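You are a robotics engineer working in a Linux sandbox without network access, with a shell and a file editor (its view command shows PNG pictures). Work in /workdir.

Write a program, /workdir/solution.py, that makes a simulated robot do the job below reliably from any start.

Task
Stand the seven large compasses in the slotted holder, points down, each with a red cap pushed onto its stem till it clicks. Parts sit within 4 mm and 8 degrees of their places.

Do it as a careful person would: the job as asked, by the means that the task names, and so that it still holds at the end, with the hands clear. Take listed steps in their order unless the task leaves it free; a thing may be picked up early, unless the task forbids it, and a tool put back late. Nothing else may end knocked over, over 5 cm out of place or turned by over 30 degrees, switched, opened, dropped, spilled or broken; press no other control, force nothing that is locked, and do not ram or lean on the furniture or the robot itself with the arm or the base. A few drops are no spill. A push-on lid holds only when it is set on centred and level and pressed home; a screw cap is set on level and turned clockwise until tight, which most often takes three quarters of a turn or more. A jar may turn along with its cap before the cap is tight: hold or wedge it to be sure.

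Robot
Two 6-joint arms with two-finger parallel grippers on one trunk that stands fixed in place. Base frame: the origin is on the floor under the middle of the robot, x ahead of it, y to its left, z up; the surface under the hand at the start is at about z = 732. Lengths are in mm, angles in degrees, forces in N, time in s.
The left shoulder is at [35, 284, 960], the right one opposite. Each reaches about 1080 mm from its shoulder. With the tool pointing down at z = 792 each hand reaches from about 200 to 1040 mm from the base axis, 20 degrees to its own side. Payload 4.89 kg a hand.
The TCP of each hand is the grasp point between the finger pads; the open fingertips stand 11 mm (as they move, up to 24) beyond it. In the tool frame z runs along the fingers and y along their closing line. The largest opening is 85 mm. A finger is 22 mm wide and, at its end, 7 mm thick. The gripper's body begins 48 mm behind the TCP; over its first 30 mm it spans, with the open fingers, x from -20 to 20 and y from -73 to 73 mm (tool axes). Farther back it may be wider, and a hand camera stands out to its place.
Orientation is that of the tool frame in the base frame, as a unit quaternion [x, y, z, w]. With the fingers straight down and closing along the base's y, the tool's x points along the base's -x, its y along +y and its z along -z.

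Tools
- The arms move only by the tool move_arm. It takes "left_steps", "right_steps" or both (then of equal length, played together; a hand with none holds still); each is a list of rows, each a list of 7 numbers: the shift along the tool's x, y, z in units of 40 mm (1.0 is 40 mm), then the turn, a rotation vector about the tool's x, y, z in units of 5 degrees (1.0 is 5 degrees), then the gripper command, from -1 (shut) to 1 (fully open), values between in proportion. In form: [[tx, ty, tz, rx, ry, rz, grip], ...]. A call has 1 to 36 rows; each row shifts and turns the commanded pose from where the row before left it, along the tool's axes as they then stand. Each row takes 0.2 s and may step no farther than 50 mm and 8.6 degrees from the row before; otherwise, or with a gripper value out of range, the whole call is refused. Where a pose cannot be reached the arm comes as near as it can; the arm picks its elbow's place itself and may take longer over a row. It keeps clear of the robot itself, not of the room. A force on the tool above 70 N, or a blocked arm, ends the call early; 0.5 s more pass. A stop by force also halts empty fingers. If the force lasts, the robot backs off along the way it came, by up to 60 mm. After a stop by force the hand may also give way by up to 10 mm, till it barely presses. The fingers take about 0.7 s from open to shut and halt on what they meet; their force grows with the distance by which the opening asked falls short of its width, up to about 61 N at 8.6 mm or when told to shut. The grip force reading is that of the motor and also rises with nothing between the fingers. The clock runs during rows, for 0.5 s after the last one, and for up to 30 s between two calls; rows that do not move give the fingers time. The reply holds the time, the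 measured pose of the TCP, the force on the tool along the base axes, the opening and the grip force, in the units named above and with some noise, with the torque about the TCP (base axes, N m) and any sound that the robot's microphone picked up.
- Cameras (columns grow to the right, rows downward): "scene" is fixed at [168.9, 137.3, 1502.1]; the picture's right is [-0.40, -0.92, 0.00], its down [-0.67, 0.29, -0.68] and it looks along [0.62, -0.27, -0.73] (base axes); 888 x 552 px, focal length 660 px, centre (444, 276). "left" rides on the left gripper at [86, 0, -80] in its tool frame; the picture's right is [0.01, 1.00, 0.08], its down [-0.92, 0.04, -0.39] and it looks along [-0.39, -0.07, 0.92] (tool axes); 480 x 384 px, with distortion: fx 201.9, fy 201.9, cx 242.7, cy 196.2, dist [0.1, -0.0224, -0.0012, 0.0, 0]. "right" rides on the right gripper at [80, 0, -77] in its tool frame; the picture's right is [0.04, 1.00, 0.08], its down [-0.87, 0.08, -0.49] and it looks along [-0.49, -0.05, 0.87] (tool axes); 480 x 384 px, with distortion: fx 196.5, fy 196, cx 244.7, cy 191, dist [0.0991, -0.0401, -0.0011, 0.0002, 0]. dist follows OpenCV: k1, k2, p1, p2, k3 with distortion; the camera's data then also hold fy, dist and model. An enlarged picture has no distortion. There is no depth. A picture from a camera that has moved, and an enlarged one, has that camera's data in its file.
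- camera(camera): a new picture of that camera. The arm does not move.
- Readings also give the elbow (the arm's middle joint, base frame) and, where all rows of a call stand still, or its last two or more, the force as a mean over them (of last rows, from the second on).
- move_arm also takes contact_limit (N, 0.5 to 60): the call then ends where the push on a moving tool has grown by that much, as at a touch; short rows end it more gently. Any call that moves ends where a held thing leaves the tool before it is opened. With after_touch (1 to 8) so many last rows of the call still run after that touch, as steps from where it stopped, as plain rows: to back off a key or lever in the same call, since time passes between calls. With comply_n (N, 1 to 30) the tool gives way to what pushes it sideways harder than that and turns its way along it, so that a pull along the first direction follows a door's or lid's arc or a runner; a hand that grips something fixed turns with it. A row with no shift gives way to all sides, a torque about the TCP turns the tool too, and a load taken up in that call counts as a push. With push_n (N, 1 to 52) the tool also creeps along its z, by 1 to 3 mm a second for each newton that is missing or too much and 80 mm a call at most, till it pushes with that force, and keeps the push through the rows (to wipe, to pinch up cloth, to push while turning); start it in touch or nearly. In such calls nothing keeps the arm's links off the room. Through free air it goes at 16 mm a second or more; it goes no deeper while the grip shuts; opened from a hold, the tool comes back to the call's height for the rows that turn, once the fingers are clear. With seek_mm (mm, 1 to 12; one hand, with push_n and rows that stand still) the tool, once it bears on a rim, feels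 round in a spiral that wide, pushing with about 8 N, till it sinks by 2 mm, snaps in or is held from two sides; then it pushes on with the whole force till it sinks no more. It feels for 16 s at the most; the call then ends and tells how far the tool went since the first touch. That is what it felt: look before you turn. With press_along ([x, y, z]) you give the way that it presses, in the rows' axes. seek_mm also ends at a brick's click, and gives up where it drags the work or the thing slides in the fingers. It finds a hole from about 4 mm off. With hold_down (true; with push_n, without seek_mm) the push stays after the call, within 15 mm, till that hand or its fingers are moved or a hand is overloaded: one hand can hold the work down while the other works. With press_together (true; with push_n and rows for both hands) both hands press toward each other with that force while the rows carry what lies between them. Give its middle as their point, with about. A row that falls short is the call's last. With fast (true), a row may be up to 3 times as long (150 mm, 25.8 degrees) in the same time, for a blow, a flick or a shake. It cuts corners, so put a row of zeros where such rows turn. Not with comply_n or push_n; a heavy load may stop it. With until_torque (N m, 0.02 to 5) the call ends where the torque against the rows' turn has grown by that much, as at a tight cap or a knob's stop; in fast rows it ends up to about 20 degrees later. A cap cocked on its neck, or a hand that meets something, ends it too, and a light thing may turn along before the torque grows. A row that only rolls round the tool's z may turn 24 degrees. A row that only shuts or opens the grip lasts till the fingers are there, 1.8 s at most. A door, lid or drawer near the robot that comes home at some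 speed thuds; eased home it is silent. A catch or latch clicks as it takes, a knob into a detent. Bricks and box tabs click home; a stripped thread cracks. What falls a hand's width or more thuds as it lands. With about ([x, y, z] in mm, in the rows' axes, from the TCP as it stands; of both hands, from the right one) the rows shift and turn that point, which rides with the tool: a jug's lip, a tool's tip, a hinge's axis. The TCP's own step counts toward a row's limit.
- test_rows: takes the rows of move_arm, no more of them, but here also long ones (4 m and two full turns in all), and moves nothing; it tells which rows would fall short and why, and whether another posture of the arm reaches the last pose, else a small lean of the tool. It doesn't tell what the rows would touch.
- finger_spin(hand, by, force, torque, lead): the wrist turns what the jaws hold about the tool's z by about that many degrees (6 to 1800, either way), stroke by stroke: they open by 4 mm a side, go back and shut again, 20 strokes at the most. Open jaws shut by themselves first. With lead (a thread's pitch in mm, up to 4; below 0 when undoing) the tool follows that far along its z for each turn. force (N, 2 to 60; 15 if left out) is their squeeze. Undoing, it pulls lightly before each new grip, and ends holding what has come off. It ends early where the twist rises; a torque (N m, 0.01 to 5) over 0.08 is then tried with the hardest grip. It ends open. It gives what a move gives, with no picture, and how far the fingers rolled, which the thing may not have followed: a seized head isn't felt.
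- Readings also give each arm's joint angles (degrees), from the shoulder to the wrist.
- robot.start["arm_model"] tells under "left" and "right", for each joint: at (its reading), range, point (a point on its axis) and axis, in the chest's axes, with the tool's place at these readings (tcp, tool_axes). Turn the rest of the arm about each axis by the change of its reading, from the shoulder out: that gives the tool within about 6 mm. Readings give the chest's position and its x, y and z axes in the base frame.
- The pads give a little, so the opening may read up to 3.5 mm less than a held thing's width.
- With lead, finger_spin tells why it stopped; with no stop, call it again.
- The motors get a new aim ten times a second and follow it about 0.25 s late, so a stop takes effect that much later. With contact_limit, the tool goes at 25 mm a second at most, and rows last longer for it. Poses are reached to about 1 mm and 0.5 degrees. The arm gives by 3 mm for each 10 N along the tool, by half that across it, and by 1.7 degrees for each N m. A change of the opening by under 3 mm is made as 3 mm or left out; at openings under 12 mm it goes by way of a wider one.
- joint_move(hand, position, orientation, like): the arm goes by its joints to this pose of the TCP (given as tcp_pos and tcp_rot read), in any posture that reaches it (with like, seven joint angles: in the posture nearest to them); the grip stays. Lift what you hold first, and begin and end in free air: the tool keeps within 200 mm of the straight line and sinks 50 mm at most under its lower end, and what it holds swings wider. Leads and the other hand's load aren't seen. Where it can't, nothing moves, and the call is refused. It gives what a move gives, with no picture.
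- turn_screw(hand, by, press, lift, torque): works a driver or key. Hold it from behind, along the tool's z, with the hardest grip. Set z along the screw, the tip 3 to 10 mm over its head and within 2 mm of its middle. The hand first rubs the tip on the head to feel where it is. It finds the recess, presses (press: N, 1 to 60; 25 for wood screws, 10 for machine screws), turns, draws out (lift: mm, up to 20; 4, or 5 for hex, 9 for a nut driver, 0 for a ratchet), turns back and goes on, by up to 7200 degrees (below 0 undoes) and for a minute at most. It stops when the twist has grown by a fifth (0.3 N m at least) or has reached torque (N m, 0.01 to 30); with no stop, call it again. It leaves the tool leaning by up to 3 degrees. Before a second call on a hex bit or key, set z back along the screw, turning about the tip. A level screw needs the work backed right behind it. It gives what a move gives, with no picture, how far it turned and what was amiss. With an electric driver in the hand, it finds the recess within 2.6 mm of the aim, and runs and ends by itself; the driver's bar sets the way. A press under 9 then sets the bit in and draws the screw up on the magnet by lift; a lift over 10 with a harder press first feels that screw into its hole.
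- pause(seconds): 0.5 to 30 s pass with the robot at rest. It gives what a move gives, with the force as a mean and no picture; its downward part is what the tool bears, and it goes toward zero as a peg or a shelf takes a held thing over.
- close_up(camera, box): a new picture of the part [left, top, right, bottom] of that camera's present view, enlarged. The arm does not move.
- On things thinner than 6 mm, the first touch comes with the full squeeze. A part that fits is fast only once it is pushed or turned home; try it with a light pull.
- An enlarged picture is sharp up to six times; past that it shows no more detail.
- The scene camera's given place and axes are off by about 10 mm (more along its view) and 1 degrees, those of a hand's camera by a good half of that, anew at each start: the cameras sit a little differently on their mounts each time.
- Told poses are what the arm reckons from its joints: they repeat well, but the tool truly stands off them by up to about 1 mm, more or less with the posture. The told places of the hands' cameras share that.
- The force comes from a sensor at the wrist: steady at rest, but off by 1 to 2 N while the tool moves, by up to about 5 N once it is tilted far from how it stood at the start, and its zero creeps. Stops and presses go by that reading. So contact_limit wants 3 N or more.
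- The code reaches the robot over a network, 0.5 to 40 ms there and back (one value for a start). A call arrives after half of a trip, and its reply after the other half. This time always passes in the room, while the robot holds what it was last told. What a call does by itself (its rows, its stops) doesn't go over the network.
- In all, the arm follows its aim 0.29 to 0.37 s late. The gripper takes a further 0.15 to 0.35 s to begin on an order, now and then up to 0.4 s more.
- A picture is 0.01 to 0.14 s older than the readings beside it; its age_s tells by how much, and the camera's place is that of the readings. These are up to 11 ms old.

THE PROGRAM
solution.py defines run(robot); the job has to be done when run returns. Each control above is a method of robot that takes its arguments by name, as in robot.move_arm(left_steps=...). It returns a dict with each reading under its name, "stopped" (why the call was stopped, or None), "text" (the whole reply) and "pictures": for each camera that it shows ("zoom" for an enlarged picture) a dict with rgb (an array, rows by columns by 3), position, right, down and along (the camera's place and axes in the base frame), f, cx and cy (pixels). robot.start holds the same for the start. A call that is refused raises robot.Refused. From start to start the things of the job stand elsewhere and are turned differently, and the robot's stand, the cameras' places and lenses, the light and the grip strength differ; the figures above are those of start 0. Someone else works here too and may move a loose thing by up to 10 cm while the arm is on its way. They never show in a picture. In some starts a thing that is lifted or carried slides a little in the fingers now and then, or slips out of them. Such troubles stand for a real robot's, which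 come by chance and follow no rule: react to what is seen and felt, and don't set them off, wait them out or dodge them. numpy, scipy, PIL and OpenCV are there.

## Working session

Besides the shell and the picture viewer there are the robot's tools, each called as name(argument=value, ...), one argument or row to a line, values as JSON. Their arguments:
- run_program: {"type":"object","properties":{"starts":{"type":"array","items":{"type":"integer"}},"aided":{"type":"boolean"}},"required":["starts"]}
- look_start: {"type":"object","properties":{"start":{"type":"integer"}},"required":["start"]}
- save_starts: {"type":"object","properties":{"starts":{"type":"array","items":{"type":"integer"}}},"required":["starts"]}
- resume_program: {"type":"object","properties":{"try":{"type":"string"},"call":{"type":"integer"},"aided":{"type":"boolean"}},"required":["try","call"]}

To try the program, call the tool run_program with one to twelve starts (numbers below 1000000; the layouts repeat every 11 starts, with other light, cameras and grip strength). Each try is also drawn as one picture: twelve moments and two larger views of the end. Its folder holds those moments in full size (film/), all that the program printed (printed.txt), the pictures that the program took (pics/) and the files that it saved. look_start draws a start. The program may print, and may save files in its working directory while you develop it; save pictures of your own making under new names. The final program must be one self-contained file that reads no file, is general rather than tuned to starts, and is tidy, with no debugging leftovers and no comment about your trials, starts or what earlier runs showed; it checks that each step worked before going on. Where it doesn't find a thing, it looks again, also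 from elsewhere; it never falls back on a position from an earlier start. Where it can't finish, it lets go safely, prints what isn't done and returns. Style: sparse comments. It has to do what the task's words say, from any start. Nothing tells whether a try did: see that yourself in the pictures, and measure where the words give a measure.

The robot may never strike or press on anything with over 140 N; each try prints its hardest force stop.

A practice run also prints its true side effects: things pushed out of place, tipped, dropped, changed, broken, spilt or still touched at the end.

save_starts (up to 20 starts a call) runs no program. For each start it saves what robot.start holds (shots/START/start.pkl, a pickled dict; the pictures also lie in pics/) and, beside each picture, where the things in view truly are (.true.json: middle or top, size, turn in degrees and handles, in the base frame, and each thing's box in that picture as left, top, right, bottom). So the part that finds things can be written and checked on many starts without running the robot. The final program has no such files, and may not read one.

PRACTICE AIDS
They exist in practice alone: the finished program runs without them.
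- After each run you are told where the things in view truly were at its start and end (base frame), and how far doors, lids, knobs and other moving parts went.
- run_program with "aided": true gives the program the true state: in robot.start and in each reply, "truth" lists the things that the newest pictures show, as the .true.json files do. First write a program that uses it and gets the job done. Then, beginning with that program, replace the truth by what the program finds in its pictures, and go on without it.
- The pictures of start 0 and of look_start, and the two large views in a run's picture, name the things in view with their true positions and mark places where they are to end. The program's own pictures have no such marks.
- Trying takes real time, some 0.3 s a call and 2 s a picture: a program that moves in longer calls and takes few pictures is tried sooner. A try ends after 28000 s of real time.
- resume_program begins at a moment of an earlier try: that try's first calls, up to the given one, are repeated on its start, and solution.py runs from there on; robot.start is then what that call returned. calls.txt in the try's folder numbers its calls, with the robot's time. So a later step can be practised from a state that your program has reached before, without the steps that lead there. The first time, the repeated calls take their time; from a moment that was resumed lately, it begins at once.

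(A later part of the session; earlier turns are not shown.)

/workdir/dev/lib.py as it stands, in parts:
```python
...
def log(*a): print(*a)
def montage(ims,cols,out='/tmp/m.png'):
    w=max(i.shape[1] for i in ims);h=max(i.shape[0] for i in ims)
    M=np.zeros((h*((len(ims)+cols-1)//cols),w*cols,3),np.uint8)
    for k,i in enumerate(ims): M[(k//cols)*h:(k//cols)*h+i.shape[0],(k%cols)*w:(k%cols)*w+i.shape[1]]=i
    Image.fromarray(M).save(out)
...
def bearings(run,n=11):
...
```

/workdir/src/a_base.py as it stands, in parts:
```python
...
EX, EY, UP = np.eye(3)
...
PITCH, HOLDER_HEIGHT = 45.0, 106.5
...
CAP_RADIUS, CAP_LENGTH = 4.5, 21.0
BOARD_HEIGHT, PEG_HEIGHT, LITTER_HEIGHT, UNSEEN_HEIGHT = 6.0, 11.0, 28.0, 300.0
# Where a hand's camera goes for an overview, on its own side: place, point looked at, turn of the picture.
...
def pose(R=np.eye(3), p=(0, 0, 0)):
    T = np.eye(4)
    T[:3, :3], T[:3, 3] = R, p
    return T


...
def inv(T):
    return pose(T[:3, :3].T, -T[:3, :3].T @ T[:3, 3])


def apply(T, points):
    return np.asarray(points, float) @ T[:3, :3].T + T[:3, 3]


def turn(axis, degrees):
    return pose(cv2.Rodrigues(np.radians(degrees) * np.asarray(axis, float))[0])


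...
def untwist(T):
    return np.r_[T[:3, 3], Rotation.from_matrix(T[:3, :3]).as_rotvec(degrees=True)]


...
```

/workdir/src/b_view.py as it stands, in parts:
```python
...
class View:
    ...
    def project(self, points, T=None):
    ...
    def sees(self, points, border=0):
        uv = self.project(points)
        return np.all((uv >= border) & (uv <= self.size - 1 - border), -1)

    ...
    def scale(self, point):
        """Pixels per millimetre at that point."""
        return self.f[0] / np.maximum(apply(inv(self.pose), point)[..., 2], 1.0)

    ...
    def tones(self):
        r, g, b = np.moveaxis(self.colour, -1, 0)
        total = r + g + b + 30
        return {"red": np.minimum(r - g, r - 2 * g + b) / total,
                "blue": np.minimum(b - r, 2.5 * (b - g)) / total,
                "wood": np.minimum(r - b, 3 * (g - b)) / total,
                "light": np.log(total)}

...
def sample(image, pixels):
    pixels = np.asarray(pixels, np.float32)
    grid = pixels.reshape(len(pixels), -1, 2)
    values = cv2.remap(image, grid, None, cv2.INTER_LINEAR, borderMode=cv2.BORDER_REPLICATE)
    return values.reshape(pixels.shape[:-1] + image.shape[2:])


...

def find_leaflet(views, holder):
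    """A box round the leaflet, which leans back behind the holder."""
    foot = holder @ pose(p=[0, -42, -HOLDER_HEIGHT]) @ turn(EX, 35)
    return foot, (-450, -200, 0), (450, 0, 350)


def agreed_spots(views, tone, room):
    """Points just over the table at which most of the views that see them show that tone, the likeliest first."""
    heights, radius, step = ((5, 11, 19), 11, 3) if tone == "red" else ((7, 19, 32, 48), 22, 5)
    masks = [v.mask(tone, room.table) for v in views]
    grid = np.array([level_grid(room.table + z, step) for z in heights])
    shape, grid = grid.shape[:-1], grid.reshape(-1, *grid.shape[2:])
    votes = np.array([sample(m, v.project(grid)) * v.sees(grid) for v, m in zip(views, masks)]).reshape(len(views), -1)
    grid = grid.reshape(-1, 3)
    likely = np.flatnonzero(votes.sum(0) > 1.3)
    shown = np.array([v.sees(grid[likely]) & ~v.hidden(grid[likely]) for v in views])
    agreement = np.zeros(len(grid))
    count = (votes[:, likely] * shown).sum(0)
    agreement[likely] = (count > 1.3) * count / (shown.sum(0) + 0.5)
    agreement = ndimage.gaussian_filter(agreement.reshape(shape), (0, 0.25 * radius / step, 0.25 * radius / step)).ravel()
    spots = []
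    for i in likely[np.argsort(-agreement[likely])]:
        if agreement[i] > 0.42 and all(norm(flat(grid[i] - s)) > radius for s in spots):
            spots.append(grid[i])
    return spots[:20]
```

View /workdir/start0/pics/000_scene.png

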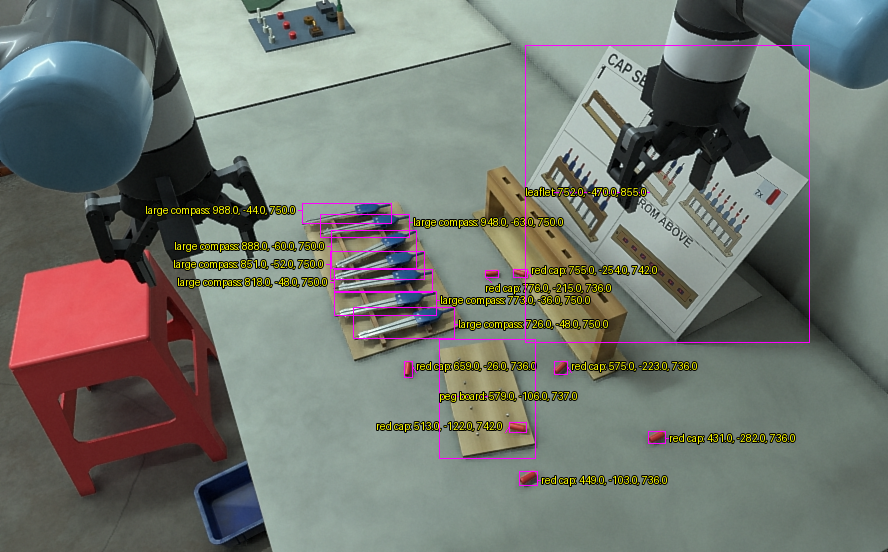

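```bash
cd /workdir && python - <<'E'
import re
s=open('src/b_view.py').read()
old=s[s.index('def find_leaflet'):s.index('def agreed_spots')]
new='''def find_leaflet(views, holder):
    """A box round the leaflet, which leans back behind the holder: the plane on which the views' marks coincide."""
    step, lean = 4.0, turn(EX, LEAFLET_LEAN)
    u, d, h = np.arange(-480, 481, step), np.arange(0, 220, step), np.arange(20, 280, step)
    foot = holder @ pose(p=[0, 0, -HOLDER_HEIGHT])
    grid = apply(foot, u[:, None, None, None] * EX - d[:, None, None] * EY + h[:, None] * lean[:3, 2])
    total, squares, count = np.zeros((3, *grid.shape[:-1]))
    for view in views:
        size, light, seen = min(view.scale(grid.mean((0, 1, 2))), 2), view.tones["light"], view.sees(grid)
        marks = np.tanh(12 * (cv2.GaussianBlur(light, (0, 0), 2 * size) - cv2.GaussianBlur(light, (0, 0), 5 * size)))
        values = sample(marks, view.project(grid)) * seen
        total, squares, count = total + values, squares + values ** 2, count + seen
    agreement = ((total ** 2 - squares) / np.maximum(count * (count - 1), 6)).mean(-1)
    best = (1.0, (foot @ pose(p=[0, -42, 0]) @ lean, (-450, -200, 0), (450, 0, 350)))
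    for yaw, back in itertools.product(np.arange(-14, 14.1, 0.5), np.arange(20, 200, 2)):
        line = ndimage.map_coordinates(agreement, [np.arange(len(u)), (back - u * np.tan(np.radians(yaw))) / step], order=1)
        run = np.cumsum(line - 0.035)
        end = np.argmax(run - np.minimum.accumulate(run))
        begin = np.argmin(run[:end + 1])
        if run[end] - run[begin] > best[0]:
            spare = max(8, LEAFLET_WIDTH - (u[end] - u[begin]))
            T = foot @ pose(p=[0, 4 - back, 0]) @ turn(UP, yaw) @ lean
            best = (run[end] - run[begin], (T, (u[begin] - spare, -200, 0), (u[end] + spare, 0, 335)))
    log("leaflet", best[0], best[1][1:], untwist(inv(foot) @ best[1][0]))
    return best[1]


'''
open('src/b_view.py','w').write(s.replace(old,new))
s=open('src/a_base.py').read()
s=s.replace("BOARD_HEIGHT, PEG","LEAFLET_WIDTH, LEAFLET_LEAN = 390.0, 30.0\nBOARD_HEIGHT, PEG")
open('src/a_base.py','w').write(s)
E
cat > /tmp/lf2.py <<'E'
exec(open('/workdir/dev/lib.py').read())
ims=[]
for s in sys.argv[1:]:
    views,table,H=bearings('009_start'+s); t=time.time()
    T,lo,hi=find_leaflet(views,H); print(time.time()-t)
    v=views[-1]; im=v.rgb.copy()
    c=apply(T,[(lo[0],0,0),(hi[0],0,0),(hi[0],0,hi[2]),(lo[0],0,hi[2])])
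    cv2.polylines(im,[np.int32(v.project(c))],True,(0,255,0)); ims.append(im)
montage(ims,2)
E
python /tmp/lf2.py 0 1 2 4
```

```text
leaflet 11.267109033863957 ((np.float64(-200.0), -200, 0), (np.float64(224.0), 0, 335)) [  0.   -92.     0.    29.98   1.18   4.4 ]
1.3390870094299316
leaflet 9.290423556820905 ((np.float64(-236.0), -200, 0), (np.float64(224.0), 0, 335)) [  0.   -64.     0.    29.99  -0.79  -2.93]
1.275923728942871
leaflet 11.547870750954127 ((np.float64(-148.0), -200, 0), (np.float64(328.0), 0, 335)) [  0.   -54.     0.    29.97  -1.57  -5.86]
1.3093171119689941
leaflet 13.948369604470187 ((np.float64(-180.0), -200, 0), (np.float64(256.0), 0, 335)) [ -0. -68.   0.  30.   0.  -0.]
1.2599146366119385
```

View /tmp/m.png

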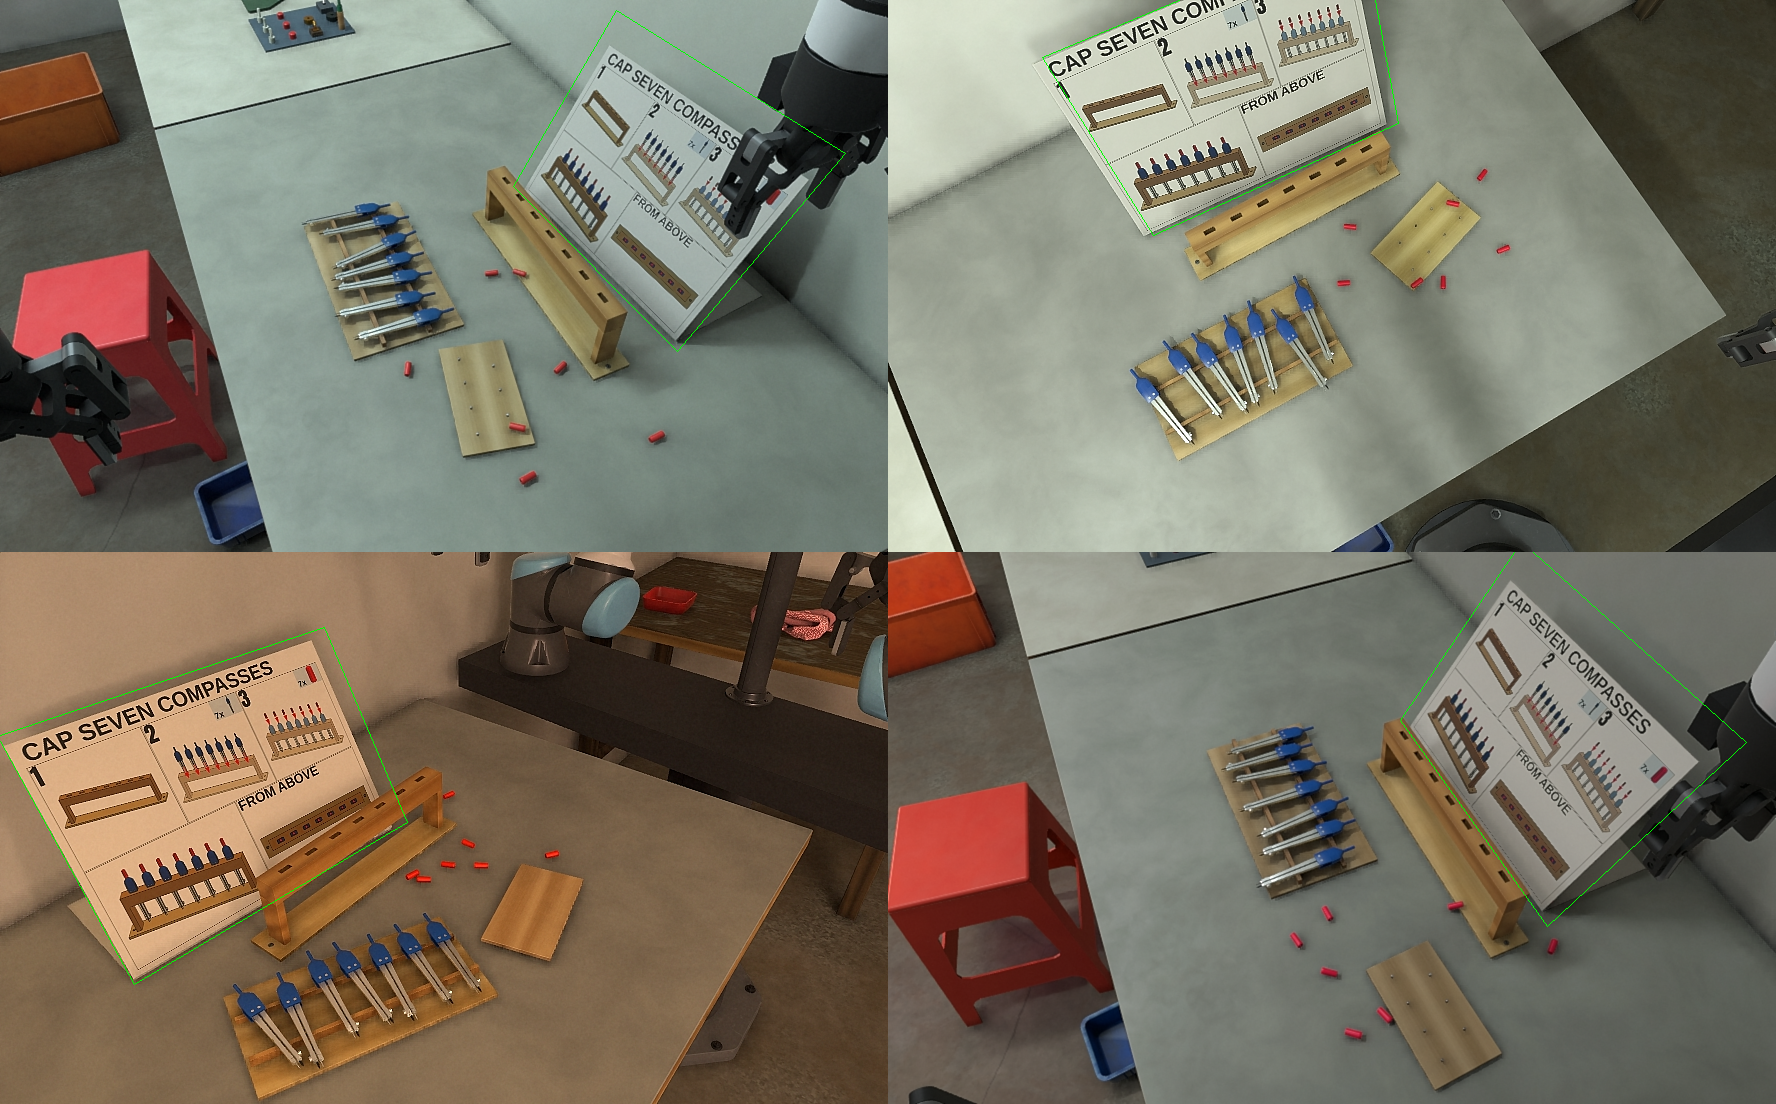

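```bash
cd /workdir && sed -i 's/spare = max(8, LEAFLET_WIDTH/spare = max(18, LEAFLET_WIDTH/' src/b_view.py && tail -42 runs/019_start0/log.txt | cut -c1-200; tail -12 runs/019_start0/calls.txt; grep -v settle runs/008_start0/log.txt | cut -c1-220 | tail -42
```

```text
c46 p46 615s TRY 1.20 1.50 [1.19 1.49 2.11] end [-0.23 0.87 0.46] [0.42 0.99 10.90] [3.43 -1.24 32.41]
c50 p50 617s   sight [r l] [0.85 0.87] [0.86 0.83] [0.79 0.81] [0.77 0.59] [0.74 0.81] [0.56 -0.30 -0.00 -0.16 -0.04 -0.00] stem [0.41 0.03 -0.06] -0.50 [[-0.54 -0.86 -0.91] [1.46 -1.88 -0.67]]
c52 p52 625s TRY 1.20 -1.50 [1.42 -1.44 1.75] end [-0.80 0.02 0.49] [0.45 -2.81 9.80] [3.18 -0.93 32.81]
c56 p56 628s   sight [r l] [0.85 0.87] [0.91 0.83] [0.82 0.82] [0.81 0.58] [0.44 0.81] [0.45 0.11 -0.03 0.01 0.01 0.09] stem [0.32 0.15 -0.14] -0.50 [[-1.03 -0.76 -0.90] [1.31 -1.63 -0.69]]
c58 p58 635s TRY 2.20 1 [1.77 0.78 2.13] end [-0.10 -0.02 -4.45] [-0.41 -0.59 0.60] [3.52 -1.30 32.65]
c62 p62 638s   sight [r l] [0.84 0.87] [0.87 0.83] [0.81 0.82] [0.77 0.58] [0.40 0.81] [0.54 -0.20 -0.17 0.21 0.03 0.03] stem [0.47 -0.01 -0.31] -0.45 [[-0.67 -1.17 -1.03] [1.21 -1.58 -0.65]]
c64 p64 645s TRY 0.30 1 [0.15 1.43 2.51] end [-0.14 0.56 0.32] [0.81 0.39 11.60] [3.57 -1.23 32.50]
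c68 p68 648s   sight [r l] [0.84 0.87] [0.85 0.82] [0.83 0.81] [0.79 0.59] [0.62 0.82] [0.36 -0.45 -0.18 -0.04 -0.07 -0.00] stem [0.45 -0.03 -0.31] -0.45 [[-0.46 -0.79 -1.04] [1.26 -1.63 -0.69]]
c70 p70 655s TRY 1.20 0 [0.84 0.41 3.10] end [-0.22 -1.10 -4.40] [0.28 -1.11 0.70] [3.49 -0.99 32.62]
c71 p71 656s 0 [-0.03 -1.04 -4.49] [0.69 -0.71 3.30] 9.30
c72 p72 657s 1 [0.03 -1.43 -6.00] [0.89 -0.82 3.80] 9.30
c73 p73 658s 2 [0.09 -1.16 -8.06] [-0.02 -1.10 1.10] 9.30
c76 p76 659s 3 [-0.02 -1.26 -8.56] [-0.12 -1.30 1.50] 9.30
c77 p77 660s 4 [0.20 -1.10 -8.58] [1.89 -0.33 3.10] 9.30
c78 p78 661s 5 [0.15 -1.01 -8.55] [0.88 -1.02 6.10] 9.30
c79 p79 662s 6 [0.06 -1.08 -11.46] [0.69 -0.71 1.80] 9.30
c80 p80 663s 7 [-0.27 -1.15 -11.49] [1.48 -1.13 3.70] 9.30
c83 p83 664s 8 [-0.05 -1.34 -13.71] [0.89 -0.72 1.20] 9.30
c84 p84 665s 9 [0.05 -1.48 -14.26] [0.79 -0.51 1.40] 9.30
c85 p85 666s 10 [-0.14 -1.30 -15.17] [0.49 -0.71 1.70] 9.30
c86 p86 667s 11 [-0.59 -1.19 -16.25] [1.89 -0.53 1.80] 9.30
c87 p87 668s 12 [-0.47 -1.21 -16.24] [0.88 -0.92 3.90] 9.30
c90 p90 669s 13 [-0.51 -1.24 -16.21] [0.99 -0.72 5.90] 9.30
c91 p91 670s 14 [-0.43 -1.21 -16.24] [1.08 -1.12 7.90] 9.30
c92 p92 671s 15 [-0.48 -1.14 -16.35] [1.29 -0.72 9.90] 9.30
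c93 p93 672s 16 [-0.40 -1.11 -16.38] [1.58 -1.03 12.20] 9.30
c94 p94 673s 17 [-0.39 -1.07 -16.34] [1.78 -1.03 14.50] 9.30
c97 p97 674s 18 [-0.48 -1.02 -16.40] [1.78 -0.93 17.00] 9.30
c98 p98 675s 19 [-0.51 -1.04 -16.37] [1.79 -0.83 19.60] 9.30
c99 p99 677s 20 [-0.60 -1.00 -16.33] [2.09 -0.64 22.20] 9.30
c100 p100 678s 21 [-0.63 -0.82 -16.59] [2.28 -0.94 24.60] 9.30
c101 p101 679s 22 [-0.81 -0.89 -16.66] [2.28 -1.04 27.20] 9.30
c104 p104 680s 23 [-0.97 -0.79 -16.66] [2.59 -0.75 29.60] 9.30
c105 p105 681s    TEXT [heard: snap]
c105 p105 681s 24 [-1.20 -0.65 -17.27] [3.08 -1.36 30.10] 9.30
c106 p106 682s 25 [-1.23 -0.70 -17.36] [3.18 -1.26 31.90] 9.30
c107 p107 683s 26 [-1.03 -0.70 -17.36] [2.50 -0.05 34.50] 9.30
c108 p108 684s 27 [-1.25 -0.67 -17.38] [3.58 -1.07 36.90] 9.30
c111 p111 685s 28 [-1.20 -0.70 -17.37] [3.58 -0.97 36.70] 9.30
c112 p112 686s 29 [-1.02 -0.73 -17.32] [2.70 0.05 39.50] 9.30
c113 p113 687s 30 [-1.34 -0.60 -17.35] [3.38 -0.96 41.50] 9.30
c118 p118 689s real 132.09
523 683.1 s move_arm
524 684.1 s move_arm
525 684.1 s close_up
526 684.1 s close_up
527 685.2 s move_arm
528 686.2 s move_arm
529 687.2 s move_arm
530 687.2 s close_up
531 687.2 s close_up
532 689.5 s move_arm
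533 689.5 s close_up
534 689.5 s close_up
c222 p222 286s   sight [s0.05 l0.05 r0.7] [0.78 0.86 0.89] [0.89 0.92 0.94] [-0.09 0.34 -0.27 0.02 -0.10 -0.35] [[-0.50 -0.25 -0.02] [0.41 -0.17 -0.20] [1.55 0.51 -0.67]]
c222 p222 286s   off [0.54 -0.24] [-0.21 0.15 -0.15 -0.15 -0.30 -0.47]
c224 p224 293s   entry -24.09 False [-2.10 2.70 1.70]
c225 p225 298s   down 0.46 True [-1.60 2.60 2.30]
c230 p230 301s   stands [0.06 0.10 1.08 0.05 0.10 4.37] [0.65 0.95 0.79]
c230 p230 301s PLAN [986.03 -81.95 749.03] right [28 -9 None] 3.89 3.26 slot 6
c231 p231 305s watcher True [103.23 385.30 129.95] 6.55 2
c238 p238 316s take compass right [28 -9 None] 15 depth 8.00 7.18 False [0.60 -1.50 0.40]
c239 p239 318s   width 4.70 [0.70 -1.70 0.10]
c241 p241 320s   glance [0.75] [0.96] [-0.86 0.01 -0.95 0.61 -0.79 4.14]
c245 p245 325s   sight [s0.05 l0.05 r0.7] [0.77 0.90 0.88] [0.74 0.95 0.91] [1.02 2.34 -1.72 -0.46 -0.14 -2.77] [[0.09 -0.12 0.16] [0.74 -0.09 -0.25] [0.48 1.66 -0.91]]
c245 p245 325s   off [0.66 2.30] [0.50 3.91 -0.65 -0.63 -0.08 -2.86]
c249 p249 326s   sight [s0.05 l0.05 r0.7] [0.78 0.91 0.85] [0.82 0.96 0.92] [-0.19 -0.53 0.03 0.07 0.04 1.11] [[0.11 -0.13 0.18] [0.65 -0.06 -0.24] [0.60 1.68 -1.15]]
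c249 p249 326s   off [0.36 -1.01] [0.13 -0.67 -0.63 -0.14 -0.09 0.96]
c251 p251 333s   entry -24.40 False [-2.30 2.80 1.20]
c252 p252 339s   down 0.49 True [-2.50 2.40 1.90]
c257 p257 342s   stands [-0.45 -0.46 0.71 0.21 -0.21 3.22] [0.63 0.90 0.98]
c257 p257 342s PLAN [725.50 -86.44 749.85] left [20 -9 None] 4.12 0.03 slot 4
c259 p259 349s watcher True [-214.10 0.97 238.11] 6.47 2
c268 p268 368s take compass left [20 -9 None] 15 depth 8.00 7.55 False [-0.30 0.00 1.00]
c269 p269 370s   width 4.70 [-0.10 -0.20 1.40]
c271 p271 371s   glance [0.86] [0.98] [-1.94 -0.31 -0.36 2.34 -0.18 -1.25]
c275 p275 376s   sight [s0.05 r0.05 l0.7] [0.74 0.55 0.90] [0.88 0.75 0.96] [0.89 2.18 -0.33 -1.38 -0.20 -1.74] [[-0.12 -0.20 0.17] [0.01 -0.55 -0.04] [2.54 0.51 0.03]]
c275 p275 376s   off [0.36 -1.26] [0.59 1.51 -0.68 -1.09 0.07 -1.99]
c279 p279 378s   sight [s0.05 r0.7 l0.7] [0.69 0.54 0.87] [0.85 0.85 0.96] [-0.45 -0.45 1.00 0.47 0.27 1.26] [[-0.12 -0.17 0.17] [0.02 0.48 0.35] [2.04 0.85 0.45]]
c279 p279 378s   off [0.32 0.46] [-0.08 -0.49 0.58 0.38 -0.16 1.15]
c281 p281 385s   entry -24.91 False [2.40 -0.30 1.40]
c282 p282 390s   down 1.59 True [2.90 -0.70 1.80]
c287 p287 393s   stands [-1.35 -0.58 0.89 0.14 -0.53 2.30] [0.47 0.76 0.95]
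c287 p287 393s PLAN [768.15 -73.35 750.03] left [20 -9 None] 4.09 0.21 slot 5
c288 p288 397s watcher True [-213.72 -0.37 237.89] 6.55 2
c294 p294 408s take compass left [20 -9 None] 15 depth 8.00 7.79 False [0.10 -0.60 0.00]
c295 p295 409s   width 4.70 [0.30 -0.30 0.00]
c297 p297 411s   glance [0.86] [0.89] [-1.51 -0.01 -0.69 2.88 0.16 -0.76]
c302 p302 420s   sight [s0.05 r0.7 l0.7] [0.74 0.54 0.90] [0.83 0.92 0.95] [0.49 2.27 0.13 -0.60 -0.26 0.92] [[-0.01 -0.18 0.16] [0.21 0.39 0.68] [2.29 1.21 0.54]]
c302 p302 420s   off [1.74 1.43] [1.58 2.07 -0.55 -0.26 -0.06 1.14]
c306 p306 421s   sight [s0.05 r0.7 l0.7] [0.75 0.52 0.87] [0.85 0.92 0.97] [-0.43 0.29 -0.11 -0.27 -0.16 -0.67] [[0.00 -0.17 0.17] [0.06 0.26 0.48] [2.02 1.19 0.39]]
c306 p306 421s   off [0.40 -0.80] [0.04 0.32 -0.29 -0.44 -0.15 -0.57]
c308 p308 428s   entry -24.38 False [3.00 -0.40 1.20]
c309 p309 434s   down 1.33 True [2.80 -0.70 1.50]
c314 p314 437s   stands [-1.61 -0.76 0.76 -0.33 -0.48 0.94] [0.54 0.48 0.96]
c314 p314 437s real 386.48
```

```bash
cd /workdir && python - <<'E'
import json,glob,collections
c=collections.Counter()
for f in glob.glob('shots/*/pics/*scene.true.json'):
    for t in json.load(open(f))['things']: c[t['name'],tuple(t['size'])]+=1
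print(sorted(c.items()))
E
grep -n "snap" -B12 -A3 runs/019_start0/printed.txt | head -5; ls runs/019_start0; python - <<'E'
import pickle
s=pickle.load(open('/workdir/shots/0/start.pkl','rb')); print([k for k in s])
E
```

```text
calls.txt
film
film.png
k0002.jpg
k0008.jpg
k0014.jpg
k0020.jpg
k0026.jpg
k0032.jpg
k0038.jpg
k0044.jpg
k0050.jpg
k0056.jpg
k0062.jpg
k0068.jpg
k0075.jpg
k0082.jpg
k0089.jpg
k0096.jpg
k0103.jpg
k0110.jpg
k0115.jpg
k0118.jpg
log.txt
pics
printed.txt
solution.py
['stopped', 'text', 'time_s', 'left_tcp_pos', 'left_tcp_rot', 'left_wrist_force', 'left_torque', 'left_grip_width', 'left_finger_force', 'left_joint angles', 'left_elbow', 'right_tcp_pos', 'right_tcp_rot', 'right_wrist_force', 'right_torque', 'right_grip_width', 'right_finger_force', 'right_joint angles', 'right_elbow', 'chest position', 'chest axes', 'pictures', 'arm_model']Traceback (most recent call last):
  File "<stdin>", line 4, in <module>
KeyError: 'size'
```

```bash
cd /workdir && python - <<'E'
import json,glob,collections
c=collections.Counter()
for f in glob.glob('shots/*/pics/*scene.true.json'):
    for t in json.load(open(f))['things']: c[t['name'],tuple(t.get('size',[str(t)[:150]]))]+=1
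for k in sorted(c.items(),key=str): print(k)
E
```

```text
(('large compass', (22.0, 12.0, 155.0)), 140)
(('leaflet', (390.0, 179.0, 246.0)), 2)
(('leaflet', (393.0, 180.0, 248.0)), 2)
(('leaflet', (406.0, 186.0, 256.0)), 2)
(('leaflet', (418.0, 192.0, 264.0)), 2)
(('leaflet', (423.0, 194.0, 267.0)), 1)
(('leaflet', (437.0, 200.0, 276.0)), 2)
(('leaflet', (443.0, 203.0, 280.0)), 2)
(('peg board', (170.0, 95.0, 11.0)), 15)
(('pencil leg', ("{'name': 'pencil leg', 'centre': [696.0, 140.0, 742.0], 'moves': 'turns', 'axis': [0.01, 0.0, 1.0], 'pivot': [745.0, 134.0, 742.0], 'now': -0.0, 'shut",)), 2)
(('pencil leg', ("{'name': 'pencil leg', 'centre': [702.0, 317.0, 740.0], 'moves': 'turns', 'axis': [0.0, 0.0, 1.0], 'pivot': [750.0, 326.0, 740.0], 'now': 0.0, 'shut_o",)), 2)
(('pencil leg', ("{'name': 'pencil leg', 'centre': [713.0, 265.0, 740.0], 'moves': 'turns', 'axis': [0.0, 0.0, -1.0], 'pivot': [761.0, 272.0, 740.0], 'now': 0.0, 'shut_",)), 2)
(('pencil leg', ("{'name': 'pencil leg', 'centre': [714.0, -46.0, 753.0], 'moves': 'turns', 'axis': [0.0, 0.0, 1.0], 'pivot': [707.0, -94.0, 752.0], 'now': -0.0, 'shut_",)), 1)
(('pencil leg', ("{'name': 'pencil leg', 'centre': [717.0, 178.0, 742.0], 'moves': 'turns', 'axis': [0.0, 0.0, -1.0], 'pivot': [766.0, 177.0, 742.0], 'now': 0.0, 'shut_",)), 2)
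(('pencil leg', ("{'name': 'pencil leg', 'centre': [763.0, -65.0, 759.0], 'moves': 'turns', 'axis': [0.01, 0.0, 1.0], 'pivot': [765.0, -114.0, 759.0], 'now': 0.0, 'shut",)), 1)
(('pencil leg', ("{'name': 'pencil leg', 'centre': [794.0, -190.0, 758.0], 'moves': 'turns', 'axis': [0.0, 0.0, 1.0], 'pivot': [784.0, -238.0, 759.0], 'now': 0.0, 'shut",)), 1)
(('red cap', (9.0, 9.0, 21.0)), 140)
```

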